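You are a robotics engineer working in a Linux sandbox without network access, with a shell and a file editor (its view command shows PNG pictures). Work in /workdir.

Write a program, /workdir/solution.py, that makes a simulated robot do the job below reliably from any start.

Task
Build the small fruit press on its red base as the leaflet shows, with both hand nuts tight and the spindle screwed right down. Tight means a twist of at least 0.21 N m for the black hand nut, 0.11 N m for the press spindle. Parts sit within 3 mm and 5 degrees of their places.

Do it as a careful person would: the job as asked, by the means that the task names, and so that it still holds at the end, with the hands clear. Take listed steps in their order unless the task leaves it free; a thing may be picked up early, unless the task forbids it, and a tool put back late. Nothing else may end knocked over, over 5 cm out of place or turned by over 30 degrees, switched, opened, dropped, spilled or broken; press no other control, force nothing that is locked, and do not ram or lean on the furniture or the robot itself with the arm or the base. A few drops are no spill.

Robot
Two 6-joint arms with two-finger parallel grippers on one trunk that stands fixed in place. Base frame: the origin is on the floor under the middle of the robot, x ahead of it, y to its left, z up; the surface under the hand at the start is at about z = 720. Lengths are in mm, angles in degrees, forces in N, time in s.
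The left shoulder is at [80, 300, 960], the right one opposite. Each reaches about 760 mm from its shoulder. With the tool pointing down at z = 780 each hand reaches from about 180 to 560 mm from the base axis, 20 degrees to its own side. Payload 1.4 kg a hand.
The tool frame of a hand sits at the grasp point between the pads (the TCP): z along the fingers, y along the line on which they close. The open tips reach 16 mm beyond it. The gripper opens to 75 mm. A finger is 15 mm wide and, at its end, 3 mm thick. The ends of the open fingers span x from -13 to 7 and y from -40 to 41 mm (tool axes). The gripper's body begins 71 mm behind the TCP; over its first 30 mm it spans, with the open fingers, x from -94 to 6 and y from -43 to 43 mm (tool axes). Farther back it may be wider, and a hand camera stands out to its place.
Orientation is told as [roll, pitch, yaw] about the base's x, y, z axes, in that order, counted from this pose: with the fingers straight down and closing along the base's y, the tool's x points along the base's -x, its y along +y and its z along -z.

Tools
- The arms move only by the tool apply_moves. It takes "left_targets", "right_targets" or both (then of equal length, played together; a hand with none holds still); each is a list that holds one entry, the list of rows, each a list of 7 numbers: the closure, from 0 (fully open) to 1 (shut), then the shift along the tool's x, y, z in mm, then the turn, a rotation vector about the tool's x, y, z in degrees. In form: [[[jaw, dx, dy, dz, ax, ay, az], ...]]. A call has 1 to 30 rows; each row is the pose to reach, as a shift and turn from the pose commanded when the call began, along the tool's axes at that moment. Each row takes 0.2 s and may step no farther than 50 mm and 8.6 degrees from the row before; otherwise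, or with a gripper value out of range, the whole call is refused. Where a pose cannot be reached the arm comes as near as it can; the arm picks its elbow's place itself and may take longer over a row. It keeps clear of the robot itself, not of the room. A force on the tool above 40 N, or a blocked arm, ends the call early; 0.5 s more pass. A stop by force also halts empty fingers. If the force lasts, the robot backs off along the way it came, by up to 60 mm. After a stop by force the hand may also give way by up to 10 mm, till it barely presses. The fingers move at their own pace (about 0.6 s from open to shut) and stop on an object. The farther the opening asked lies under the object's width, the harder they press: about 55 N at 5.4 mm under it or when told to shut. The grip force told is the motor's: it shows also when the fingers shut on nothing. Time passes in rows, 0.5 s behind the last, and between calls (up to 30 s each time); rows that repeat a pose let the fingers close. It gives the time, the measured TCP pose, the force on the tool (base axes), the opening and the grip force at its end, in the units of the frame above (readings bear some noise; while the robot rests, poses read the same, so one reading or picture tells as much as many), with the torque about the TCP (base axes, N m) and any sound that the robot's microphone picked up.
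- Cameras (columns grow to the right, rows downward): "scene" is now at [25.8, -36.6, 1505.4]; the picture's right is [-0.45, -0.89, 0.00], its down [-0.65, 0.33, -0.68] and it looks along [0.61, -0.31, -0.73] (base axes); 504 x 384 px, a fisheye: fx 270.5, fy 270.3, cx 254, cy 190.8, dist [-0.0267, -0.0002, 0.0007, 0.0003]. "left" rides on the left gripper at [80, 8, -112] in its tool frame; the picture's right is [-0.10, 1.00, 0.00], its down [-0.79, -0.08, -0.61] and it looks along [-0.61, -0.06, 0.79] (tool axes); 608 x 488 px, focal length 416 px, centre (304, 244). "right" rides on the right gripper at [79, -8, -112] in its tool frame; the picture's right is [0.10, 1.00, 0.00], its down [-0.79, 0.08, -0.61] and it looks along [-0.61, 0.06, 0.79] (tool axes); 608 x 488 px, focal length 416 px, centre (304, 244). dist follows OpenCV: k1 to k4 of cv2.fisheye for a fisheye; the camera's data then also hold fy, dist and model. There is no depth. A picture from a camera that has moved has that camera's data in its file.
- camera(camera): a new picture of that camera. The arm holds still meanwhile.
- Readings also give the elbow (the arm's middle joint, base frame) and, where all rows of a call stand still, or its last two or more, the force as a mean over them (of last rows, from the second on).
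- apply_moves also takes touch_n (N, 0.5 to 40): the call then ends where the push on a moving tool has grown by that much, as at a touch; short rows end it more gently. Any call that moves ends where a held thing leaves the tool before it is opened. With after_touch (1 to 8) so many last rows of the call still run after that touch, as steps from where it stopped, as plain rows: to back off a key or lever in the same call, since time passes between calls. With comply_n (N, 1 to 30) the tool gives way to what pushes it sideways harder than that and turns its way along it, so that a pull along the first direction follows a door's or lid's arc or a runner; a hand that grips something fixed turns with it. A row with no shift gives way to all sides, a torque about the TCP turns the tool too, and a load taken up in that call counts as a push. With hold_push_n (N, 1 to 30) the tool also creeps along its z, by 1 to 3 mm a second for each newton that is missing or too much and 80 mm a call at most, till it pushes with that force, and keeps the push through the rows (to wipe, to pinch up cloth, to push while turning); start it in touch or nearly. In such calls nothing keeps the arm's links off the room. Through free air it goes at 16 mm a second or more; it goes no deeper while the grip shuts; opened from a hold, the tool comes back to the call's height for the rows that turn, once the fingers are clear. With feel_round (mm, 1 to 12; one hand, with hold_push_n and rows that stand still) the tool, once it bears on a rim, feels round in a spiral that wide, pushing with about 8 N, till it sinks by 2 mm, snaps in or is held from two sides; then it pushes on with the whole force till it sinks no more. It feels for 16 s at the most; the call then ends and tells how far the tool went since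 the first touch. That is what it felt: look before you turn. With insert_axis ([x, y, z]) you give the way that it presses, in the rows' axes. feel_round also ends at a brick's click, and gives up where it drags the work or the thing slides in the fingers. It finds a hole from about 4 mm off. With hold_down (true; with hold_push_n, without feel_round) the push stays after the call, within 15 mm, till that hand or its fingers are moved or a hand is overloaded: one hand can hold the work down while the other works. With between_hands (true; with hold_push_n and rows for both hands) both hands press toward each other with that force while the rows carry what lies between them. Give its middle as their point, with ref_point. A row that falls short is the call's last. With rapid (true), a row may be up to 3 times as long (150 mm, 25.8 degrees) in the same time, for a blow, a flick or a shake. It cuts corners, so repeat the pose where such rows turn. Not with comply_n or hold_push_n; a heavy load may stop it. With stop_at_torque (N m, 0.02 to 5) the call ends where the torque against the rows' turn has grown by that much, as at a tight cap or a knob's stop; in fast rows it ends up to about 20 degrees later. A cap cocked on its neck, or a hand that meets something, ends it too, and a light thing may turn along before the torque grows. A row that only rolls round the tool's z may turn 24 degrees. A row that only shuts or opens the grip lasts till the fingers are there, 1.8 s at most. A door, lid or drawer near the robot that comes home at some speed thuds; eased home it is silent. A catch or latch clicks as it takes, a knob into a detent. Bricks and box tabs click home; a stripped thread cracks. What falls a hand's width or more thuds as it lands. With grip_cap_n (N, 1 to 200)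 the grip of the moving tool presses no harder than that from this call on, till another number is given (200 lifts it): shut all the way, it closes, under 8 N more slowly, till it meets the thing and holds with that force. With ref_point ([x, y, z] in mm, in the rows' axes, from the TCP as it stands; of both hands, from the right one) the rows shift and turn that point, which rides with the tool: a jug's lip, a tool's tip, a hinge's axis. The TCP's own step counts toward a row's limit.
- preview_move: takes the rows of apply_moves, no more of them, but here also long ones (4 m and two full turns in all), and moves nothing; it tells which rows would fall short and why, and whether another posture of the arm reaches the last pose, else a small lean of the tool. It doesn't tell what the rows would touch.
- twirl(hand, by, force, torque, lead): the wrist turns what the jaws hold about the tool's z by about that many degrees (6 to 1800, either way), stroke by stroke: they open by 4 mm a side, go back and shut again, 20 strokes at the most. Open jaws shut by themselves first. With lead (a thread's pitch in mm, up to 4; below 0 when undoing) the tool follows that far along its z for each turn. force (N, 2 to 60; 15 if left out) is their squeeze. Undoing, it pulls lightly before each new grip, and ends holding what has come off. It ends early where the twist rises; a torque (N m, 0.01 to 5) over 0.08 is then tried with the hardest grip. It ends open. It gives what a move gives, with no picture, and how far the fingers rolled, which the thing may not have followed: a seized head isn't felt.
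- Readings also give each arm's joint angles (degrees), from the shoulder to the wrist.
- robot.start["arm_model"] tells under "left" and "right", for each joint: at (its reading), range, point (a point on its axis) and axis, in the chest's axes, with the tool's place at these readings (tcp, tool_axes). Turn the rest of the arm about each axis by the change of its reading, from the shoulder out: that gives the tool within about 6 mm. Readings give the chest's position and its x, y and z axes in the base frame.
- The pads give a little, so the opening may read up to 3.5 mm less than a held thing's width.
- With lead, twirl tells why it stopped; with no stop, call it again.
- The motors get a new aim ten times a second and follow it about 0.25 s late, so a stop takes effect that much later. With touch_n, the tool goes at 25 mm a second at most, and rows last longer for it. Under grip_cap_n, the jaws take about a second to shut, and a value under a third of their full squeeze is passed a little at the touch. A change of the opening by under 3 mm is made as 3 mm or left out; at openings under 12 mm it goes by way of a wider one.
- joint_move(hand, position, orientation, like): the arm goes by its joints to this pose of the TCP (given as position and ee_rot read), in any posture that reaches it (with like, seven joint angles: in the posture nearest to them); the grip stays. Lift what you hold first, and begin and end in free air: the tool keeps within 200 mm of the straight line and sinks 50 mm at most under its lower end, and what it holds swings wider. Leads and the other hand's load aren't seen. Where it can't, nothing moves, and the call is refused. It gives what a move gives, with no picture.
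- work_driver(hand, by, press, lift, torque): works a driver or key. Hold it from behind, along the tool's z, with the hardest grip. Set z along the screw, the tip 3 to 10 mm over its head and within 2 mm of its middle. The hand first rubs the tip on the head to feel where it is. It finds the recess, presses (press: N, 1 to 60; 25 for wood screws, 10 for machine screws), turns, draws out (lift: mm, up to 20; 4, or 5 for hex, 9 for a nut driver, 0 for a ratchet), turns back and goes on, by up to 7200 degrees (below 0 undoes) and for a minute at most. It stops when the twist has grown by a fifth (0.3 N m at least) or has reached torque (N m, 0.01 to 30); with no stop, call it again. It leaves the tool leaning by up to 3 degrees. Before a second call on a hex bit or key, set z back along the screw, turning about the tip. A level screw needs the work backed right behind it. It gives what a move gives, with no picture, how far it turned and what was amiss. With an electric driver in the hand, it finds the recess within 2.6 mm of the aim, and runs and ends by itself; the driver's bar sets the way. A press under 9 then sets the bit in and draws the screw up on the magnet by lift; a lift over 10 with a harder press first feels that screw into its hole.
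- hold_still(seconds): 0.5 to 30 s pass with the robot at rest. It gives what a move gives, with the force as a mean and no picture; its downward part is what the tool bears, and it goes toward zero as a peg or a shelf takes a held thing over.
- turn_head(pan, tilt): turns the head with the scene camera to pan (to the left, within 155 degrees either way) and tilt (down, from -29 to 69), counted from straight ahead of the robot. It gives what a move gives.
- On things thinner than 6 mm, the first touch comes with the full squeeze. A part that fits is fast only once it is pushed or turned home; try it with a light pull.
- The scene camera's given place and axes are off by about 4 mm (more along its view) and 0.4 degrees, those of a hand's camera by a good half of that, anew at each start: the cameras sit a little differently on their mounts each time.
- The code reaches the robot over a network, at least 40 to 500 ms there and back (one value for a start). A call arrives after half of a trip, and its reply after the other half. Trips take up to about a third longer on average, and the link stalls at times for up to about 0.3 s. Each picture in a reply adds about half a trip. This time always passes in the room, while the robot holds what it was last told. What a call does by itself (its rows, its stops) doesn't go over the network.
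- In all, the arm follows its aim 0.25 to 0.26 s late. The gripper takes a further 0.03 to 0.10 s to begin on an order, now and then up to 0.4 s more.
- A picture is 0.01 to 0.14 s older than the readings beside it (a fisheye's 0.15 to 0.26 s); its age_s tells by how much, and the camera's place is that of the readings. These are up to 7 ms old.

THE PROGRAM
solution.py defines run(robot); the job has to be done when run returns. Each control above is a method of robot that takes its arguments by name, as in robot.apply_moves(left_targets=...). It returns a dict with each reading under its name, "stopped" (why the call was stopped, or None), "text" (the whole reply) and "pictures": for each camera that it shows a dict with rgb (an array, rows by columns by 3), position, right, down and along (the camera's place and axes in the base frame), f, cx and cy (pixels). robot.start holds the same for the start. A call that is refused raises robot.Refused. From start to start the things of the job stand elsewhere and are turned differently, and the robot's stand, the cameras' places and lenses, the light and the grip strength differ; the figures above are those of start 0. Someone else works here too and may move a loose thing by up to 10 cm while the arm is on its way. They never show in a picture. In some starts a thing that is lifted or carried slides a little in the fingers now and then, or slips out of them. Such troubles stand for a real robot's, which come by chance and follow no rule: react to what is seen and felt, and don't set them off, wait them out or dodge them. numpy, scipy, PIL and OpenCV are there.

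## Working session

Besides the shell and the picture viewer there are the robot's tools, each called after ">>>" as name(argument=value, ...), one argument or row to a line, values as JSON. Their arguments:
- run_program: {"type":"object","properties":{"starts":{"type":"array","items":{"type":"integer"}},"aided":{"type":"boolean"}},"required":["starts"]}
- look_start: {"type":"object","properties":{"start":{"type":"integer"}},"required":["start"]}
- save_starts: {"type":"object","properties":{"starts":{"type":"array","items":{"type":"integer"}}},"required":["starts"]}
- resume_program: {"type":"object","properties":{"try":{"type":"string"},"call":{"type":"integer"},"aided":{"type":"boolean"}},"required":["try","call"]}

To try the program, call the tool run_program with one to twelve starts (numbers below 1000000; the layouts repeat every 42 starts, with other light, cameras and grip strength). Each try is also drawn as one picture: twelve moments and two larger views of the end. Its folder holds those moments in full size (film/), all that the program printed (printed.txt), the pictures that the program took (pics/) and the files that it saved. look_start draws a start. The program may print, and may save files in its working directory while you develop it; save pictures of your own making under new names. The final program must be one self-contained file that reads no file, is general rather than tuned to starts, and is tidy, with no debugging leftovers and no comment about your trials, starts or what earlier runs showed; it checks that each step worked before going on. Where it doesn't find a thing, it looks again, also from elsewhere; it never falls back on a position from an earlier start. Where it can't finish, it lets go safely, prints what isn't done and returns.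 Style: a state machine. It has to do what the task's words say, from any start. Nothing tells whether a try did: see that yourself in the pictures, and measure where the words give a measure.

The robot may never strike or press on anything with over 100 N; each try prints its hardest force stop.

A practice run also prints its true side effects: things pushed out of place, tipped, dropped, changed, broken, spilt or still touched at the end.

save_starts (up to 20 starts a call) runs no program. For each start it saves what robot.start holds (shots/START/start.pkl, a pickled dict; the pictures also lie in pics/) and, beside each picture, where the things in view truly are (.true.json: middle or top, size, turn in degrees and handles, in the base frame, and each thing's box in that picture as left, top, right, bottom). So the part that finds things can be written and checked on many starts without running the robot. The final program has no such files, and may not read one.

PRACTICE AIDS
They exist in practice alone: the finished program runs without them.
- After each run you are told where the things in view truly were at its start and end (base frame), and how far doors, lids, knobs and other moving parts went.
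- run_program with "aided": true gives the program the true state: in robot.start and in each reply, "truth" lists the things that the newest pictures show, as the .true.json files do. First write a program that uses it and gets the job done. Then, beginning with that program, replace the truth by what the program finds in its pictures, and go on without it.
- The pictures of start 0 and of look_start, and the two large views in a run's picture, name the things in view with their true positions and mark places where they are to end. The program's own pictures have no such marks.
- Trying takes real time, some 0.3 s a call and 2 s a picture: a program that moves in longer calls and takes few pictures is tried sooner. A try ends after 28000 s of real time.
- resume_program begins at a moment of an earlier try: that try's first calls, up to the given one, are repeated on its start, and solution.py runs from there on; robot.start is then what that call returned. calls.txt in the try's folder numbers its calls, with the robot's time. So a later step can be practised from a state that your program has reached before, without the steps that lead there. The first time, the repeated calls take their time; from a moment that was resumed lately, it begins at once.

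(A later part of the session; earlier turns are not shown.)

```bash
cd /workdir && cat src/f_arm.py
```

```text
# ---------------------------------------------------------------- the room as far as it is known, and the arms

CLUTTER = 140.0
GEAR_PLAY = 0.1
STIFFNESS = np.array([1.4, 1.4, 1.4, 0.175, 0.175, 0.175])


class Trouble(Exception):
    """A step did not go as it should."""


class Stopped(Trouble):
    """A move ended early."""


class Thing:
    def __init__(self, name, shape, frame, built=False):
        self.name, self.shape, self.frame, self.built = name, shape, frame, built

    @property
    def fallen(self):
        return lean_of(self.frame) > 5


class Room:
    """The things found so far. Whatever lies beyond the kit's area counts as occupied, and so does
    the area itself, up to the height of the clutter, till it has been surveyed."""

    def __init__(self):
        body = Shape()
        body.box(np.eye(4), 122, 400, TABLE, 930)
        for y in (300, -300):
            body.drum(65, y, 65, 930, 1000)
        self.things, self.base = [Thing("robot", body, np.eye(4), True)], None
        self.far = self.right = self.left = 0.0
        self.clutter = CLUTTER
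        self.flat_places = []

    def set_base(self, frame):
        self.base = Thing("base", make_base(), frame, True)
        self.things.insert(0, self.base)
        self.far, self.right, self.left = frame[0, 3] + 245, frame[1, 3] - 420, frame[1, 3] + 420

    def named(self, name):
        return [thing for thing in self.things if thing.name == name]

    def loose(self, name):
        return [thing for thing in self.named(name) if not thing.built]

    def add(self, thing):
        """Takes in a thing that was found, and widens the kit's area so that it lies within."""
        self.things.append(thing)
        x, y, _ = thing.frame[:3, 3]
        self.far, self.right, self.left = max(self.far, x + 60), min(self.right, y - 70), max(self.left, y + 70)

    def clearance(self, points, ignore=(), others=()):
        flat = points.reshape(-1, 3)
        x, y, z = flat.T
        least = np.maximum(np.minimum(self.far - x, np.minimum(self.left - y, y - self.right)), z - TABLE - 240)
        least = np.minimum(np.maximum(least, 260 - x), z - TABLE - self.clutter)
        for thing in (*self.things, *others):
            if thing not in ignore:
                least = np.minimum(least, thing.shape.distance(carry(inv(thing.frame), flat), 90.0))
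        return least.reshape(points.shape[:-1])


def heading(yaw, tilt):
    """The tool's orientation: leaning forward by tilt, with forward turned left by yaw."""
    return rot(Z * yaw) @ rot(-Y * tilt) @ DOWNWARD


def between(a, b, shares):
    """Frames on the straight way from a to b."""
    turn = rotvec(inv(a) @ b)
    return np.array([pose(a[:3, 3] + s * (b[:3, 3] - a[:3, 3]), a[:3, :3] @ rot(s * turn)) for s in shares])


def eased(count):
    """Shares of a way that takes count rows at full pace, with a gentle start and end."""
    pace = np.r_[0.5, np.ones(count - 1), 0.4, 0.1] if count > 1 else np.ones(1)
    return np.cumsum(pace) / pace.sum()


def strides(frames, shift, turn):
    """How many rows of this shift or turn it takes from each frame to the next."""
    steps = np.array([untwist(inv(a) @ b) for a, b in zip(frames, frames[1:])])
    return np.maximum(np.linalg.norm(steps[:, :3], axis=1) / shift, np.linalg.norm(steps[:, 3:], axis=1) / turn)


def hand_balls(opening):
    """Balls (x, y, z, radius) that stand for the hand in collision checks, in the tool's frame."""
    balls = []
    for finger in finger_sections(opening):
        for near, far, count in zip(finger, finger[1:], (5, 3, 2)):
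            for share in np.arange(count) / count:
                ring = near + share * (far - near)
                steps = np.linspace(0, 1, 3 if count == 5 else 6)[:, None]
                for a, b in ((0, 3), (1, 2)):
                    balls += [(*point, 0.08 * max(-point[2] - 5, 0)) for point in ring[a] + steps * (ring[b] - ring[a])]
    balls += [(x, y, -78, 16) for x in np.linspace(-80, -6, 5) for y in np.linspace(-33, 33, 5)]
    balls += [(-44, 0, -115, 40), (-44, 0, -150, 40), (0, 0, -130, 18), (30, 0, -130, 18), (58, 0, -125, 18),
              (84, 0, -118, 20)]
    return np.array(balls)


class Arm:
    """One arm. Its joints are the motors' readings; its frames are true ones."""

    def __init__(self, robot, side, room):
        self.robot, self.side, self.room = robot, side, room
        self.chain = Chain(robot.start, side)
        self.outward = np.sign(self.chain.points[0, 1])
        self.joints, self.slop = self.chain.rest, 0.0
        self.note(robot.start)
        self.told_mount = inv(self.chain.forward(self.joints)) @ View(robot.start["pictures"][side]).told
        self.calibration = Calibration(self.chain, self.told_mount)
        self.friction = Friction()
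        self.wanted = self.command = self.joints
        self.bias = np.eye(4)
        self.closure = 0.0
        self.partner = self.load = self.grip = self.origin = self.in_hand = self.as_taken = None

    def note(self, reply):
        rotation = Rotation.from_euler("xyz", reply[self.side + "_ee_rot"], degrees=True).as_matrix() @ DOWNWARD
        self.locate(pose(reply[self.side + "_position"], rotation), np.delete(reply[self.side + "_joint angles"], 2))
        self.opening = reply[self.side + "_opening"]
        self.force = np.array(reply[self.side + "_wrist_force"])
        self.moment = np.array(reply[self.side + "_moment"])

    def locate(self, read, seed):
        """Takes in a read pose. The first joint's link trails its motor within the gear's play."""
        joints = self.chain.solve(read, seed)[0]
        self.slop = np.clip(joints[0] - self.joints[0], -GEAR_PLAY, GEAR_PLAY)
        joints[0] -= self.slop
        self.joints = joints

    def frame_at(self, joints):
        return self.bias @ self.calibration.true(joints)

    @property
    def tool(self):
        return self.frame_at(self.joints)

    @property
    def eye(self):
        return self.tool @ self.calibration.mount

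    def look(self):
        view = View(self.robot.camera(camera=self.side)["pictures"][self.side])
        self.locate(view.told @ inv(self.told_mount), self.joints)
        return view

    def bearing(self, point):
        """The direction from the shoulder to a point."""
        way = point - self.chain.points[0]
        return np.degrees(np.arctan2(way[..., 1], way[..., 0]))

    def reach(self, frames):
        """The joints for each frame, and the degrees they have to spare (negative if out of reach)."""
        joints, miss = self.calibration.joints(frames, self.chain.rest)
        bent = joints + self.calibration.bends(np.atleast_2d(joints), self.calibration.x).reshape(joints.shape)
        return joints, np.where(miss < 0.2, np.minimum(self.chain.slack(joints), self.chain.slack(bent) + 3), -99.0)

    def body(self, joints, opening):
        """The hand and the forearm as a thing that the other arm has to keep clear of."""
        tools, _, pivots = self.chain.links(joints)
        shape, pivots = make_hand(opening), carry(inv(tools[0]), pivots[0, 2:])
        for a, b in zip(pivots, pivots[1:]):
            shape.capsule(a, b, 50)
        return Thing("arm", shape, self.calibration.true(joints))

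    def clearance(self, joints, opening=None, ignore=(), laden=True, others=()):
        """For each joint vector, how far the hand, the forearm and the load stay from the room's things."""
        joints = np.atleast_2d(joints)
        balls = hand_balls(self.opening if opening is None else opening)
        if self.load and laden:
            skin = carry(self.in_hand, self.load.shape.points)
            balls = np.vstack([balls, np.c_[skin, np.abs(self.load.shape.radii)]])
        tools, pivots = self.calibration.true(joints), self.chain.links(joints)[2]
        points = balls[:, :3] @ tools[:, :3, :3].transpose(0, 2, 1) + tools[:, None, :3, 3]
        forearm = pivots[:, 3:4] + np.linspace(0, 0.6, 4)[:, None] * (pivots[:, 2:3] - pivots[:, 3:4])
        points = np.concatenate([points, forearm, pivots[:, 4:]], 1)
        radii = np.r_[balls[:, 3], [45.0] * 6]
        return (self.room.clearance(points, (self.load, *ignore), others) - radii).min(1)

    def column(self, frame, lowest=0.0):
        """Of the frames straight over this one, the lowest that is well clear of the room, else the best in reach."""
        rises = lowest + np.arange(0, 150, 10.0)
        frames = np.array([shifted(frame, rise * Z) for rise in rises])
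        joints, slack = self.reach(frames)
        count = max(np.cumprod(slack > 3).sum(), 1)
        room, rises = self.clearance(joints[:count]), rises[:count]
        return frames[np.where(room >= 25, 1000 - rises, room + 0.08 * rises).argmax()]

    def send(self, commands, **options):
        """Runs one row for each joint command, or more where the step is long. Raises Stopped if the arm is."""
        commands = np.vstack([self.command, np.clip(commands, self.chain.low, self.chain.high)])
        counts = strides(self.chain.forward(commands), 45, 8).astype(int) + 1
        commands = np.vstack([np.linspace(a, b, count + 1)[1:] for a, b, count in zip(commands, commands[1:], counts)])
        for first in range(0, len(commands), 20):
            chunk = commands[first:first + 20]
            back = inv(self.chain.forward(self.command))
            rows = [[self.closure, *untwist(back @ frame).tolist()] for frame in self.chain.forward(chunk)]
            reply = self.robot.apply_moves(**{self.side + "_targets": [rows]}, **options)
            self.note(reply)
            self.command = chunk[-1]
            if reply["stopped"] or "out of reach" in reply["text"]:
                self.wanted, self.command = self.joints, self.joints + np.eye(6)[0] * self.slop
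                LOG('STOP', reply["stopped"], [l for l in reply["text"].split('\n') if 'reach' in l])
                raise Stopped(f"the {self.side} arm was stopped: {reply['stopped'] or 'out of reach'}")
            if self.load and self.opening < 5:
                raise Stopped(f"the {self.side} hand has lost the {self.load.name}")

    def follow(self, path, free=True, **options):
        """Leads the joints along a path: in free air from where they are, else from where they should be."""
        last = self.joints if free else self.wanted
        lead, commands, run = self.friction.bounded(self.command - last), [], np.zeros(6)
        for joints in path:
            lead = self.friction.lead(lead, joints - last)
            run = np.where(run * (joints - last) < 0, 0, run) + joints - last
            commands.append(joints + lead)
            last = joints
        self.wanted = last
        self.send(commands, **options)
        if free:
            self.friction.learn(self.command - self.joints, run)

    def bear(self, frames, point, forces):
        """Goes through the frames with the joints strained so that a point of the tool pushes with these forces."""
        path = self.path_through(frames)
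        tools, axes, pivots = self.chain.links(path + self.calibration.bends(path, self.calibration.x))
        levers = (tools[:, :3, :3] @ point + tools[:, :3, 3])[:, None] - pivots
        torques = (np.cross(axes, levers) * np.reshape(forces, (-1, 1, 3))).sum(2) / 1000
        self.follow(path + torques / STIFFNESS, False)

    def path_through(self, frames):
        path, miss = self.calibration.joints(inv(self.bias) @ np.asarray(frames), self.joints)
        if miss.max() > 10:
            raise Trouble(f"the {self.side} arm can't reach there")
        return path

    def go(self, goal, pace=22.0, free=True):
        """Goes straight to the goal, by at most pace mm a row."""
        start = self.tool if free else self.frame_at(self.wanted)
        count = int(strides([start, goal], pace, 6)[0]) + 1
        self.follow(self.path_through(between(start, goal, eased(count))), free)

    def settle(self, goal, within=0.6, pace=22.0, tries=4):
        """Goes to the goal through free air and corrects what is left over."""
        for _ in range(tries):
            self.go(goal, pace)
            if np.abs((self.tool - goal)[:3, 3] * (1, 1, 0.6)).max() < within:
                break

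    def route(self, goal):
        """A joint path to the goal by two corners, which are moved about till it keeps clear of the room."""
        start, others = self.joints, [self.partner.body(self.partner.joints, self.partner.opening)]
        ends = self.clearance([start, goal], others=others)

        def rated(detour):
            corners = [start, *np.clip(detour + (start, goal), self.chain.low + 4, self.chain.high - 4), goal]
            path = np.vstack([np.linspace(a, b, int(np.abs((b - a) * (1, 1, 1, .5, .5, .4)).max() / 1.5) + 2)
                              for a, b in zip(corners, corners[1:])])
            places = self.chain.forward(path)[:, :3, 3]
            gone = np.r_[0, np.cumsum(np.linalg.norm(np.diff(places, axis=0), axis=1))]
            wanted = np.minimum(25, np.minimum(ends[0] + 0.15 * gone, ends[1] + 0.15 * (gone[-1] - gone)) - 2)
            return (self.clearance(path, others=others) - np.minimum(wanted, 0.75 * wanted)).min(), detour, path

        lifts = [np.array([0, -1.0, 0, 0.5, 0, 0]) * k for k in (0, 7, 14, 24)] + [np.array([0, -22, 12, 8, 0, 0.0])]
        detours = sorted(map(np.array, itertools.product(lifts, lifts)), key=lambda pair: np.abs(pair).sum())
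        best, dice = rated(detours[0]), np.random.default_rng(0)
        for turn in range(1, 150):
            if best[0] >= 0:
                break
            nudge = dice.normal(0, dice.choice((3, 10)), (2, 6)) * (dice.random((2, 1)) < 0.7)
            best = max(best, rated(detours[turn] if turn < len(detours) else best[1] + nudge), key=lambda way: way[0])
        LOG('  route', turn, best[0], ends)
        if best[0] < -8:
            raise Trouble(f"no clear way for the {self.side} arm")
        return best[2]

    def travel(self, goal):
        """Goes to the goal frame by a clear way."""
        joints, slack = self.reach(goal)
        if slack < -4:
            raise Trouble(f"the {self.side} arm can't reach there")
        path = self.route(joints)
        gone = np.r_[0, np.cumsum(strides(self.chain.forward(path), 32 if self.load else 38, 7) + 1e-9)]
        marks = eased(int(gone[-1]) + 1) * gone[-1]
        self.bias = np.eye(4)
        self.follow(np.array([np.interp(marks, gone, column) for column in path.T]).T)

    def back_from(self, frame, distance, room=-50.0):
        """The frame drawn back along the fingers; less far, or more steeply, where reach or room call for it."""
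        shares, lifts = np.array(list(itertools.product((1, 0.8, 0.6, 0.45), (0, 0.5, 1.5, 4)))).T
        ways = shares[:, None] * unit(lifts[:, None] * Z - frame[:3, 2])
        frames = np.array([shifted(frame, distance * way) for way in ways])
        joints, slack = self.reach(frames)
        merits = np.minimum(slack, 0) + np.minimum(self.clearance(joints), room) + 8 * shares - 2 * np.sqrt(lifts)
        return frames[merits.argmax()]

    def back_off(self, distance=45.0):
        self.go(self.back_from(self.tool, distance), 10)

    def relax(self):
        self.follow([self.joints] * 2, False)

    def set_opening(self, opening, **options):
        """Moves the fingers, with the arm at ease where it is."""
        self.closure = float(np.clip(1 - opening / 75.0, 0, 1))
        self.follow([self.joints] * 3, **options)

    def viewpoint(self, point, yaw, tilt, distance):
        """The tool's frame from which the camera sees the point, beside the fingers, at this distance."""
        spot = self.calibration.mount[:3, 3] + distance * unit(np.array([-0.38, 0, 1]))
        rotation = heading(self.bearing(point) + yaw, tilt)
        return pose(point - rotation @ spot, rotation)

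    def lookout(self, point, yaw, tilt, distance):
        """Of the viewpoints that are well in reach and clear, the nearest to the one asked."""
        choices = np.array(list(itertools.product(range(-60, 61, 15), range(0, 45, 5), distance + np.array([-60, -20, 20]))))
        frames = np.array([self.viewpoint(point, *choice) for choice in choices])
        joints, slack = self.reach(frames)
        merit = 3 * np.minimum(slack, 8) + np.minimum(self.clearance(joints), 35)
        return frames[(merit - np.abs(choices - (yaw, tilt, distance)) @ (0.1, 0.2, 0.04)).argmax()]

    def screens(self, ignore=()):
        """Everything that may hide something from the hand's camera."""
        back, hand = inv(self.eye), inv(self.calibration.mount)
        found = [(make_gripper(self.opening), hand, 1.5)]
        if self.partner.load:
            found.append((make_hand(self.partner.opening), back @ self.partner.tool, 1.5))
        return found + [(thing.shape, hand @ self.in_hand if thing is self.load else back @ thing.frame, 1.5)
                        for thing in self.room.things if thing not in ignore]

    def park(self):
        if self.outward * self.tool[1, 3] < 450 or self.tool[2, 3] < TABLE + 280:
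            self.travel(pose((240, self.outward * 480, TABLE + 310), heading(self.outward * 45, 10)))

    def find_mount(self, view):
        """Finds where the camera sits on the hand, from the fingers' outline."""
        mount = self.told_mount
        fit = Fit(view, [make_fingers(self.opening)], lambda x: [inv(mount @ twist(x))], [2, 2, 3, 0.2, 0.2, 0.2])
        fit.search(20)
        fit.refine((4, 2, 1, 0.6))
        LOG('mount', fit.x, fit.share)
        if fit.share[0] > 0.8:
            self.calibration.mount = mount @ twist(fit.x)
        return fit.share[0] > 0.8

    def sight_base(self, view):
        """Measures the camera's pose from the base in the view, and from the crossbar once that is on.

        An empty hand that sees enough of it learns from that for good.
        """
        marks = [self.room.base] + [thing for thing in self.room.named("crossbar") if thing.built]
        eye, doubt = self.eye, self.calibration.doubt(self.joints)[0]
        fit = Fit(view, [mark.shape for mark in marks], lambda x: [inv(eye @ twist(x)) @ mark.frame for mark in marks],
                  3 * doubt, self.screens(marks))
        if doubt[3:].max() > 0.4:
            fit.search(70, [(0, 0, 0, 0, 0, roll) for roll in doubt[5] * np.linspace(-2, 2, 5)])
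            fit.refine((5, 3))
        fit.refine()
        LOG('  base', self.side, fit.x, fit.found, fit.share)
        if fit.found.sum() < max(20, 0.65 * fit.expected.sum()):
            return False
        if not self.load and fit.found[0] >= 60:
            self.calibration.learn(self.joints, eye @ twist(fit.x), 4 * fit.covariance)
        self.bias = eye @ twist(fit.x) @ inv(self.calibration.true(self.joints) @ self.calibration.mount)
        return True

    def calibrate(self, count):
        """Looks at the base from the places of which the calibration knows least, till it has so many sightings."""
        centre = self.room.base.frame[:3, 3] + 60 * Z
        frames = np.array([self.viewpoint(centre, yaw, tilt, distance) for yaw in range(-80, 81, 20)
                           for tilt in (5, 15, 25, 35, 45) for distance in (230, 270, 320, 380, 430)])
        joints, slack = self.reach(frames)
        merit = np.where((slack > 8) & (self.clearance(joints) > 35), 0.0, -np.inf)
        choice = (merit - np.abs(joints - self.chain.rest).sum(1) + 3 * self.clearance(joints)).argmax()
        for _ in range(count + 6):
            if len(self.calibration.sightings) >= count:
                return
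            if self.calibration.sightings:
                choice = (merit + np.linalg.norm(self.calibration.doubt(joints) / Calibration.SCATTER, axis=1)).argmax()
            merit[choice] = -np.inf
            self.travel(frames[choice])
            view = self.look()
            if self.calibration.mount is not self.told_mount or self.find_mount(view):
                self.sight_base(view)
            choice = (merit - np.abs(joints - self.joints).sum(1)).argmax()
        raise Trouble(f"the {self.side} hand's camera did not find the base")
```

```bash
cd /workdir && cat src/g_plan.py
```

```text
# ---------------------------------------------------------------- ways to hold the parts

HALVES = (0, 180)
ROUND = tuple(range(0, 360, 12))
APPROACH_PLAY = 12.0
FINGERTIP = np.array([1.0, 0, 15.5])


class Grip:
    """The fingertips go depth beyond a point of the part and close along the part's y, turned by yaw.

    They let go by opening spare more than the width. Steep tilts and long levers are worth avoiding.
    """

    def __init__(self, point, depth, yaw, width, spare, tilt, roll=0):
        rotation = rot(roll * X) @ heading(yaw, tilt)
        self.frame = pose(np.asarray(point, float) - rotation @ (FINGERTIP - depth * Z), rotation)
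        self.tilt, self.width, self.spare = tilt, width, spare
        self.cost = 0.06 * tilt + 0.12 * abs(point[0]) + 0.04 * point[2] + 0.25 * max(tilt + point[2] / 2 - 68, 0)


class Kind:
    """A sort of part: its shape, the turns that leave it the same, and its grips.

    It is lifted straight by lift where it is taken, and lowered straight by drop to its seat.
    If it misses the seat's opening by more than play, it comes to rest rim above the seat.
    In the fingers it may sag sideways by about sag degrees.
    Pinches are grips from any side, by which one hand takes it only to pass it to the other.
    """

    def __init__(self, shape, turns, holds, pinches, lift, drop, rim, play, sag=0.3):
        self.shape, self.turns, self.lift, self.drop, self.rim, self.play = shape, turns, lift, drop, rim, play
        self.sag, self.pinches = sag, []
        self.grips = [Grip(*hold, tilt) for hold in holds for tilt in range(0, 55, 5)]
        for (point, depth, yaw, width, roll), tilt in itertools.product(pinches, range(0, 360, 15)):
            grip, balls = Grip(point, depth, yaw, width, 8, tilt, roll), hand_balls(width + 4)
            grip.cost = 0.05 * np.linalg.norm(point - shape.middle) - 0.3 * depth
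            if (shape.distance(carry(grip.frame, balls[:, :3])) > balls[:, 3] - 3).all():
                self.pinches.append(grip)


STAVE_HOLDS = [((0, 0, 92), 8, 0, 31, 4), ((0, 0, 72), 9, 0, 31, 4), ((0, 0, 86), 9, 90, 12, 6), ((0, 0, 72), 9, 90, 12, 6)]
STAVE_PINCHES = [((0, 0, z), depth, yaw, width, 0) for z in range(15, 80, 15)
                 for depth, yaw, width in ((2, 0, 31), (7, 0, 31), (7, 90, 12))]
BAR_HOLDS = [((x, 0, 9), 4, 0, 34, 10) for x in range(-24, 25, 12)]
BAR_PINCHES = [((x, 0, 9), 4, 0, width, roll) for x in (-85, -50, 50, 85) for width, roll in ((34, 0), (18, 90), (18, -90))]
SPINDLE_PINCHES = [((0, 0, z), 4, yaw, 12, 0) for z in (15, 28, 40) for yaw in range(0, 180, 15)]
KINDS = {
    "stave": Kind(make_stave(), HALVES, STAVE_HOLDS, STAVE_PINCHES, 70, 100, 22.3, (1.4, 0.3)),
    "hoop": Kind(make_hoop(), ROUND, [((0, 68.6, 5), 0, yaw, 16, 6) for yaw in HALVES],
                 [((0, 68.6, z), 0, yaw, 16, 0) for z in (5, 17.5) for yaw in HALVES], 30, 40, 17, (2, 2), 3),
    "plunger": Kind(make_plunger(), ROUND, [((0, 0, 116), 8, 0, 28, 10)],
                    [((0, 0, z), 8, 0, 28, 0) for z in (45, 65, 85)], 30, 115, 23, (2, 2)),
    "cap": Kind(make_cap(), ROUND, [((0, 0, 7), 3, 0, 30, 10)],
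                [((0, 0, 7), depth, 0, 30, 0) for depth in (0, 3)], 25, 25, 9.7, (1, 1)),
    "crossbar": Kind(make_bar(), HALVES, BAR_HOLDS, BAR_PINCHES, 30, 40, 25.6, (0.9, 0.9)),
    "nut": Kind(make_nut(), ROUND, [((0, 0, 13), 6, 0, 32, 10)],
                [((0, 0, 13), depth, 0, 32, 0) for depth in (0, 3)], 25, 25, 8.3, (1, 1)),
    "spindle": Kind(make_spindle(), HALVES, [((0, 0, HANDLE), 8, 0, 28, 10)], SPINDLE_PINCHES, 40, 40, 22.7, (0.5, 0.5)),
}


def rate_holds(arm, frames, grips, rise, ignore, extra=0.0):
    """How well the arm can hold the part at each frame with each grip, there and raised by rise."""
    merits = np.full((len(frames), len(grips)), -np.inf)
    tools = np.array([[frame @ grip.frame for grip in grips] for frame in frames])
    facing = wrap(np.degrees(np.arctan2(-tools[..., 0, 1], tools[..., 1, 1])) - arm.bearing(tools[..., :3, 3]))
    rows, columns = np.nonzero((np.abs(facing) < 112) & (tools[..., 2, 2] < -0.3))
    if not len(rows):
        return merits
    joints, slack = arm.reach(tools[rows, columns])
    slack = np.minimum(slack, arm.reach(pose(rise * Z) @ tools[rows, columns])[1])
    openings, costs = np.array([(grip.width + grip.spare + extra, grip.cost) for grip in grips])[columns].T
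    for opening in set(openings[slack > 3]):
        some = (slack > 3) & (openings == opening)
        room = arm.clearance(joints[some], opening, ignore, laden=False)
        merits[rows[some], columns[some]] = (0.7 * np.minimum(room, 8) + 3 * np.minimum(room - 2, 0) - costs[some]
                                             + 0.3 * np.minimum(slack[some], 18)
                                             - 0.015 * np.abs(facing[rows[some], columns[some]]))
    return merits


def spun(frame, turns):
    return [frame @ upright(0, 0, 0, turn) for turn in turns]


class Plan:
    """Which arm takes a thing by which grip, how the thing is turned for that, its seat, and how far
    the arm can turn it clockwise there."""

    def __init__(self, merit, arm, thing, grip, turn, seat, sweep):
        self.merit, self.arm, self.thing, self.grip = merit, arm, thing, grip
        self.turn, self.seat, self.sweep = turn, seat, sweep


def rate_picks(arm, thing):
    kind = KINDS[thing.name]
    return rate_holds(arm, spun(thing.frame, kind.turns), kind.grips, kind.lift, [thing], APPROACH_PLAY)


def rate_places(arm, thing, seats, ignore=()):
    kind = KINDS[thing.name]
    merits = rate_holds(arm, seats, kind.grips, kind.drop, [thing, *ignore])
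    return seats, merits, np.zeros(merits.shape)


def rate_turns(arm, thing, seat):
    """Rates the thing's turns on a thread by how far the arm can go on turning it from each."""
    kind, point = KINDS[thing.name], seat[:3, 3]
    seats = spun(upright(*point, arm.bearing(point)), range(80, -81, -10))
    possible = rate_holds(arm, seats, kind.grips, kind.drop, [thing]) > -9
    sweeps = 10.0 * np.array([np.cumprod(possible[first:], 0).sum(0) - 1 for first in range(len(seats))])
    return seats, np.where(sweeps >= 60, 0.1 * sweeps - [grip.cost for grip in kind.grips], -np.inf), sweeps


def best_plan(arm, thing, picks, seats, places, sweeps):
    kind = KINDS[thing.name]
    total = picks.max(0) + places.max(0)
    grip = total.argmax()
    seat = places[:, grip].argmax()
    return Plan(total[grip], arm, thing, kind.grips[grip], kind.turns[picks[:, grip].argmax()], seats[seat],
                sweeps[seat, grip])


def best_of(plans):
    return max(plans, key=lambda plan: plan.merit)


def plan_move(arms, thing, rate):
    """The best way for one of the arms to bring the thing to one of the places that rate(arm) tells."""
    return best_of(best_plan(arm, thing, rate_picks(arm, thing), *rate(arm)) for arm in arms)


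def plan_strokes(arms, thing, seat):
    """The best way for one of the arms to go on turning a thing that is on its thread."""
    free = np.zeros((1, len(KINDS[thing.name].grips)))
    return best_of(best_plan(arm, thing, free, *rate_turns(arm, thing, seat)) for arm in arms)


def hand_gaps(kind, held, width):
    """How far a second hand, at each turn and grip, stays from the hand in which the part lies as held tells."""
    first, turns = make_hand(width), np.array(spun(held, kind.turns))
    first.solids += make_gripper(width + 8).solids
    gaps = []
    for grip in kind.grips:
        wide = hand_balls(grip.width + grip.spare + APPROACH_PLAY)
        balls = np.vstack([hand_balls(grip.width), wide, wide - (0, 0, 50, 0)])
        points = np.array([carry(turn @ grip.frame, balls[:, :3]) for turn in turns])
        gaps.append((first.distance(points.reshape(-1, 3), 70.0).reshape(len(turns), -1) - balls[:, 3]).min(1))
    return np.transpose(gaps)


def points_inward(arm, tools):
    return tools[..., :3, 2] @ unit(X - arm.outward * Y - Z) > 0.3


def meeting_poses(arm, dice):
    """Joint vectors that bring the hand, turned in all sorts of ways, between the arms and well over the press."""
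    tools = np.tile(np.eye(4), (3000, 1, 1))
    tools[:, :3, :3] = Rotation.from_quat(dice.normal(size=(len(tools), 4))).as_matrix()
    tools[:, :3, 3] = (380, 0, TABLE + 290) + dice.uniform(-1, 1, (len(tools), 3)) * (70, 90, 40)
    joints, slack = arm.reach(tools[points_inward(arm, tools)])
    return joints[(slack > 12) & (arm.clearance(joints, laden=False) > 35)]


def plan_meeting(giver, poses, thing, held, width, seats, places, sweeps):
    """Where the giver shows a thing that lies in its hand as held tells, and the other arm's plan from there."""
    taker, kind = giver.partner, KINDS[thing.name]
    gaps = hand_gaps(kind, held, width)
    worth = places.max(0) + 0.6 * np.minimum(gaps, 10) + 5 * np.minimum(gaps - 2, 0)
    turns, grips = np.unravel_index(np.argsort(-worth, axis=None)[:16], worth.shape)
    offers = np.array([held @ upright(0, 0, 0, kind.turns[t]) @ kind.grips[g].frame for t, g in zip(turns, grips)])
    tools = giver.calibration.true(poses)[:, None] @ offers
    rows, columns = np.nonzero(points_inward(taker, tools))
    plan, shown = Plan(-np.inf, taker, thing, None, 0, None, 0), None
    if len(rows):
        joints, slack = taker.reach(tools[rows, columns])
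        slack = np.minimum(slack, taker.reach(tools[rows, columns] @ pose(-70 * Z))[1])
        merits = worth[turns, grips][columns] + 0.4 * np.minimum(slack, 15) + 3 * np.minimum(slack - 4, 0)
        merits -= 2 * (tools[rows, columns, 2, 2] + (giver.calibration.true(poses)[rows, 2, 2]))
        for best in np.argsort(-merits)[:12]:
            turn, grip = turns[columns[best]], grips[columns[best]]
            body = giver.body(poses[rows[best]], width)
            if (taker.clearance(joints[best], kind.grips[grip].width + 8, [thing], others=[body])[0] > 0
                    and giver.room.clearance(carry(body.frame @ held, kind.shape.points), [thing]).min() > 25):
                seat = places[:, grip].argmax()
                plan = Plan(merits[best] - 12, taker, thing, kind.grips[grip], kind.turns[turn], seats[seat], sweeps[seat, grip])
                shown = body.frame
                break
    return shown, plan


def plan_relay(giver, thing, rate, dice):
    """The best way for the giver to take the thing so that the other arm can take it over; it has no seat."""
    kind = KINDS[thing.name]
    picks = rate_holds(giver, spun(thing.frame, kind.turns), kind.pinches, kind.lift, [thing], APPROACH_PLAY)
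    plans = [Plan(-np.inf, giver, thing, None, 0, None, 0)]
    if picks.max() > -30:
        poses, places = meeting_poses(giver, dice), rate(giver.partner)
        for index in np.argsort(-picks.max(0))[:24]:
            grip, merit = kind.pinches[index], picks[:, index].max()
            if merit + 8 > best_of(plans).merit:
                merit += plan_meeting(giver, poses, thing, inv(grip.frame), grip.width, *places)[1].merit
                plans.append(Plan(merit, giver, thing, grip, kind.turns[picks[:, index].argmax()], None, 0))
    return best_of(plans)


def resting_place(arm):
    """Where the arm can stand its load for a new grip: a stave on a block of a rack, the spindle in its holder,
    all else where a part has stood."""
    thing, room = arm.load, arm.room
    spots = {"stave": [rack.frame @ pose((SLOT_STEP * block + shift, 0, 26)) for rack in room.named("rack")
                       for block in (-1.5, -0.5, 0.5, 1.5) for shift in (0, -4, 4)],
             "spindle": [holder.frame for holder in room.named("holder")]}.get(thing.name, room.flat_places)
    places = [place for spot in spots for place in spun(spot, range(0, 360, 30))]
    joints, slack = arm.reach(np.array(places) @ inv(arm.in_hand))
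    skin = np.array([carry(place, thing.shape.points + 14 * Z) for place in places])
    merits = (np.minimum(slack, 12) + np.minimum(arm.clearance(joints, arm.opening + 18, laden=False), 12)
              + 2 * np.minimum(room.clearance(skin, [thing, *room.named("holder")]).min(1), 12))
    return places[merits.argmax()]


def plan_staves(arms, staves, pockets):
    """Shares out the staves among the pockets, which are filled in the given order; a plan for each pocket."""
    room, kind = arms[0].room, KINDS["stave"]
    picks = [[rate_picks(arm, stave) for arm in arms] for stave in staves]
    present, table = list(room.things), []
    for pocket in pockets:
        places = [rate_places(arm, staves[0], spun(pocket, HALVES), staves) for arm in arms]
        table.append([best_of(best_plan(arm, stave, pick, *place) for arm, pick, place in zip(arms, own, places))
                      for stave, own in zip(staves, picks)])
        room.things.append(Thing("stave", kind.shape, pocket))
    room.things[:] = present
    merits = np.maximum([[plan.merit for plan in row] for row in table], -1000)
    return [table[i][j] for i, j in zip(*linear_sum_assignment(merits, maximize=True))]
```

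```bash
cd /workdir && cat src/h_hand.py
```

```text
# ---------------------------------------------------------------- taking and placing

def fit_thing(arm, view, thing, sigma, reach=0):
    """Fits a thing that stands in the room; reach is how many pixels from its known place it is sought."""
    placed = inv(arm.eye) @ thing.frame
    fit, sought = (Fit(view, [thing.shape], lambda x: [placed @ twist(x)], sigma, arm.screens([thing])) for _ in range(2))
    fit.refine()
    if reach:
        sought.search(reach)
        fit = max(fit, sought.refine((3, 2)).refine(), key=lambda one: 3 * one.found[0] - 2 * one.expected[0])
    LOG('  fit', thing.name, fit.x, fit.found, fit.share)
    SHOW(thing.name, view, fit)
    return fit


def update(arm, thing, sigma, reach):
    """Looks where exactly a thing is. One that the other hand holds is there even if it is hard to make out."""
    fit = fit_thing(arm, arm.look(), thing, sigma, reach)
    if fit.found[0] >= 15 and fit.share[0] > 0.58:
        thing.frame = thing.frame @ twist(fit.x)
    elif thing is not arm.partner.load:
        raise Trouble(f"the {thing.name} is not where it was")


def look_at_load(arm, view):
    """Measures how the load lies in the hand, where it may have slid down and tipped."""
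    hand, screens, sag = inv(arm.calibration.mount), arm.screens([arm.load]), KINDS[arm.load.name].sag

    def about(motion, sigma):
        return Fit(view, [arm.load.shape], lambda x: [hand @ twist(x) @ twist(motion) @ arm.as_taken], sigma, screens)

    def moved(fit):
        return untwist(inv(hand) @ fit.scene(fit.x)[0] @ inv(arm.as_taken))

    def merit(fit):
        shift, turn = np.linalg.norm(moved(fit).reshape(2, 3), axis=1)
        return 3 * fit.found[0] - 2 * fit.expected[0] - 8 * min(shift / 3.5, 1) ** 2 - 0.2 * shift - turn

    way = arm.tool[2, :3] * (1, 0, 1)
    slides = [(*(-down * unit(way)), 0, 0, 0) for down in range(-6, 25, 2)]
    wide = about(np.zeros(6), [8, 0.4, 15, sag, 6, 0.25])
    wide.search(2, [np.add(slide, (0, 0, 0, roll, tip, 0)) for slide in slides for tip in range(-9, 10, 3)
                    for roll in range(-2 * int(sag), 2 * int(sag) + 1, 2)])
    fit = max((about(start, [1.5, 0.4, 1.5, sag, 2, 0.25]).refine() for start in (*slides, wide.x)), key=merit)
    motion = moved(fit)
    arm.in_hand = twist(motion) @ arm.as_taken
    LOG('  load', arm.load.name, motion, fit.found, fit.share, 'op', arm.opening); SHOW('load', view, fit)
    if np.abs(motion).max() > 3:
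        arm.as_taken = arm.in_hand
        LOG('SLID')


def grips(arm):
    return arm.grip.width - 4.5 < arm.opening < arm.grip.width + 2.5


def holds_badly(arm):
    shift, turn = np.linalg.norm(untwist(arm.in_hand @ arm.grip.frame).reshape(2, 3), axis=1)
    return shift > 9 or turn > 7


def take(plan):
    arm, thing, grip = plan.arm, plan.thing, plan.grip
    thing.frame, arm.grip = thing.frame @ upright(0, 0, 0, plan.turn), grip
    spin = 0.01 if KINDS[thing.name].turns == ROUND else 3
    doubt = np.array([6, 6, 6, 2.5, 2.5, spin] if thing.fallen else [10, 10, 3.5, 0.7, 0.7, spin])
    arm.set_opening(grip.width + grip.spare + APPROACH_PLAY)
    arm.travel(arm.back_from(thing.frame @ grip.frame, 110, 8))
    update(arm, thing, doubt, 25)
    arm.go(arm.back_from(thing.frame @ grip.frame, 38))
    update(arm, thing, np.minimum(0.6 * doubt, [2.5, 2.5, 2.5, 1.5, 1.5, 1]), 6)
    arm.settle(thing.frame @ grip.frame, 1.0, 12)
    error = untwist(inv(arm.tool) @ thing.frame @ grip.frame)
    LOG('  grasp err', untwist(inv(thing.frame @ grip.frame) @ arm.tool))
    arm.set_opening(0, grip_cap_n=200)
    LOG('  opening', arm.opening)
    if not grips(arm):
        raise Trouble(f"the fingers missed the {thing.name}")
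    arm.load, arm.origin = thing, arm.tool
    arm.in_hand = arm.as_taken = twist(error * (1, 0, 1, 0, 1, 0)) @ inv(grip.frame)


def present(arm, rate, dice):
    """Holds the load out to the other arm. Gives that arm's plan for it."""
    thing = arm.load
    look_at_load(arm, arm.look())
    shown, plan = plan_meeting(arm, meeting_poses(arm, dice), thing, arm.in_hand, arm.grip.width, *rate(arm.partner))
    LOG('MEET', arm.side, plan.merit, plan.grip and (plan.grip.width, plan.grip.tilt, shown[:3, 3], lean_of(shown)))
    if plan.merit < -40:
        raise Trouble(f"the {thing.name} can't be passed to the other hand")
    arm.travel(shown)
    look_at_load(arm, arm.look())
    thing.frame = arm.tool @ arm.in_hand
    return plan


def offset_from(arm, seat):
    """Where the load is, in its seat's axes."""
    return untwist(inv(seat) @ arm.tool @ arm.in_hand)


def holding_at(arm, seat, offset):
    """The tool's frame that puts the load at this offset, a shift with or without a turn, from its seat."""
    return seat @ twist(np.r_[offset, 0, 0, 0]) @ inv(arm.in_hand)


def hover(arm, seat, height):
    """Brings the load to this height over its seat and lines it up by the camera. Gives the last view."""
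    arm.travel(arm.column(holding_at(arm, seat, height * Z), 6))
    for _ in range(3):
        view = arm.look()
        look_at_load(arm, view)
        arm.sight_base(view)
        rise = offset_from(arm, seat)[2]
        LOG('  hover', offset_from(arm, seat))
        if rise < height + 25:
            return view
        arm.settle(holding_at(arm, seat, rise * Z), 1.2)
        arm.go(holding_at(arm, seat, (height + 6) * Z), 7)
    raise Trouble(f"the {arm.load.name} does not come down to its place")


def cross_check(arm, seat):
    """Lets the other hand's camera see how the load stands over the base."""
    helper = arm.partner
    arm.load.frame, origin = arm.tool @ arm.in_hand, arm.load.frame
    helper.travel(helper.lookout(seat[:3, 3] + 50 * helper.outward * Y, -10 * helper.outward, 35, 280))
    view = helper.look()
    if helper.sight_base(view):
        fit = fit_thing(helper, view, arm.load, [2, 2, 1.5, 0.7, 0.7, 0.7])
        if fit.share[0] > 0.65:
            arm.bias = arm.load.frame @ twist(fit.x) @ inv(arm.load.frame) @ arm.bias
    helper.park()
    arm.load.frame = origin


class Opening:
    """Where an opening may lie about its supposed place, given the landings that missed it."""

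    MARKS = np.linspace(-4, 4, 41)

    def __init__(self, play):
        self.play = play
        self.odds = (2 + self.MARKS[:, None] ** 2 + self.MARKS ** 2) ** -2.5

    def hits(self, places, axis, blur):
        return 1 / (1 + np.exp((np.abs(np.subtract.outer(places, self.MARKS)) - self.play[axis]) / blur))

    def aim(self):
        chance = self.hits(self.MARKS, 0, 0.3) @ self.odds @ self.hits(self.MARKS, 1, 0.3)
        return self.MARKS[list(np.unravel_index(chance.argmax(), chance.shape))]

    def missed(self, place):
        self.odds *= 1 - 0.9 * np.outer(self.hits(place[0], 0, 0.18), self.hits(place[1], 1, 0.18))


def bear_on(arm, seat, offsets, forces):
    """Leads the load through offsets from its seat while its foot pushes with these forces, in the seat's axes."""
    arm.bear([holding_at(arm, seat, offset) for offset in offsets], arm.in_hand[:3, 3], np.dot(forces, seat[:3, :3].T))
    return offset_from(arm, seat)


def creep(arm, seat, step, force, end, lean=(0, 0, 0)):
    """Edges the load on by steps under a steady force, till it is at the end or goes no further."""
    here = first = offset_from(arm, seat)[:3]
    way, stalls = unit(step), 0
    while here @ way < end and stalls < 2:
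        anchor = np.where(force, here, first)
        offsets = [(*(anchor + share * step), *lean) for share in (0.5, 1, 1)]
        before, here = here, bear_on(arm, seat, offsets, force)[:3]
        stalls = 0 if (here - before) @ way > 0.25 * step @ way else stalls + 1
        LOG('   creep', here, arm.force)
    return here


def press(arm, seat):
    """Lowers the load, as it lies, till it bears on something. Tells how high it stays."""
    return creep(arm, seat, -4 * Z, -1.5 * Z, 6)[2]


def lift_to(arm, seat, offset):
    """Takes the load off what it bears on, and brings it to this offset in free air."""
    here = offset_from(arm, seat)
    if here[2] < offset[2] - 4:
        arm.go(holding_at(arm, seat, (*here[:2], offset[2], *here[3:])), 5, free=False)
    arm.settle(holding_at(arm, seat, offset), 1.0, 7, 3)


def peck(arm, seat, place, rim, rub=0.0):
    """Sets the load down lightly at this place, and rubs it to and fro along the seat's y with this force."""
    lift_to(arm, seat, (*place, rim + 7))
    rows = [(5, 0, 0), (2.5, 0, 0), (0, 0, 0), (-2, 0, 1), (-3.5, 0, 2)]
    if rub:
        rows += [(-3.5, share * rub, 3) for share in (0.5, 1, 1, 0, -1, -1, 0, 0.5, 0)]
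    return bear_on(arm, seat, [(*place, rim + rise) for rise, _, _ in rows], [(0, y, -z) for _, y, z in rows])


def insert(arm, seat, rub=0.0):
    """Tries the load on its seat's opening till it sinks in, and presses it home."""
    kind = KINDS[arm.load.name]
    opening = Opening(kind.play)
    for attempt in range(1, 25):
        aim = opening.aim()
        landing = peck(arm, seat, aim, kind.rim, rub * (attempt > 1))
        LOG('  peck', aim, landing, arm.force)
        height = press(arm, seat)
        if height < min(kind.rim - 6, 10):
            return
        if height > kind.rim + 8:
            raise Trouble(f"something lies in the way of the {arm.load.name}")
        opening.missed(aim)
        if attempt % 4 == 0 or height < kind.rim - 5:
            lift_to(arm, seat, (*aim, kind.rim + 8))
            look_at_load(arm, arm.look())
    raise Trouble(f"the {arm.load.name} does not go in")


def rock_in(arm, seat, across, way):
    """Sets the stave down leaning, so that one corner dips into the pocket, slides it along the seat's y
    till that corner meets the wall, and rights it. Tells if it has sunk in."""
    rim, lean, shove = KINDS["stave"].rim, -5.0 * way * X, 2.5 * way * Y - 3 * Z
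    lift_to(arm, seat, (across, -6 * way, rim + 8, *lean))
    LOG('  start', offset_from(arm, seat))
    rows = ((5.5, 0), (3, 0), (1, 0), (-1, 1), (-2, 2), (-2, 3))
    bear_on(arm, seat, [(across, -6 * way, rim + rise, *lean) for rise, _ in rows], [-force * Z for _, force in rows])
    corner = creep(arm, seat, 3 * way * Y, shove, 7, lean)
    if corner[1] * way >= 7:
        return False
    shares = np.linspace(0.2, 1, 5)
    landing = bear_on(arm, seat, [(*(corner + share * (way * Y - 4 * Z)), *(1 - share) * lean) for share in shares], shove)
    LOG('  righted', landing)
    return press(arm, seat) < rim - 12


def insert_stave(arm, seat):
    """Rocks the stave into its pocket. It slides forward or sideways: drawn backward, it would lift off."""
    forward = arm.tool[:3, 2] @ seat[:3, 1]
    for attempt, across in enumerate((0, 0, 2, -2, 1, -1, 3.5, -3.5) if arm.grip.width > 20 else (0, 0, 1)):
        sunk = rock_in(arm, seat, across, np.sign(forward) if abs(forward) > 0.2 else (-1) ** attempt)
        LOG('  rock', attempt, offset_from(arm, seat), arm.force)
        if sunk:
            return
        lift_to(arm, seat, (KINDS["stave"].rim + 8) * Z)
        look_at_load(arm, arm.look())
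        if holds_badly(arm):
            break
    raise Trouble("the stave does not go in")


def release(arm):
    arm.relax()
    arm.load.frame = arm.tool @ arm.in_hand
    arm.load = None
    arm.set_opening(arm.grip.width + arm.grip.spare)
    arm.back_off()


def put_back(arm):
    """Lays the load down as it was found."""
    arm.travel(arm.column(arm.origin, 30))
    arm.go(shifted(arm.origin, 2 * Z), 6)
    release(arm)


def set_down(arm, place):
    """Stands the load on a flat place, or the spindle in its holder."""
    thing = arm.load
    if thing.name == "spindle":
        hover(arm, place, KINDS["spindle"].rim + 9)
        insert(arm, place)
    else:
        hover(arm, place, 12)
        lift_to(arm, place, 8 * Z)
        press(arm, place)
    release(arm)
    thing.frame = upright(*thing.frame[:2, 3], place[2, 3], yaw_of(thing.frame))
```

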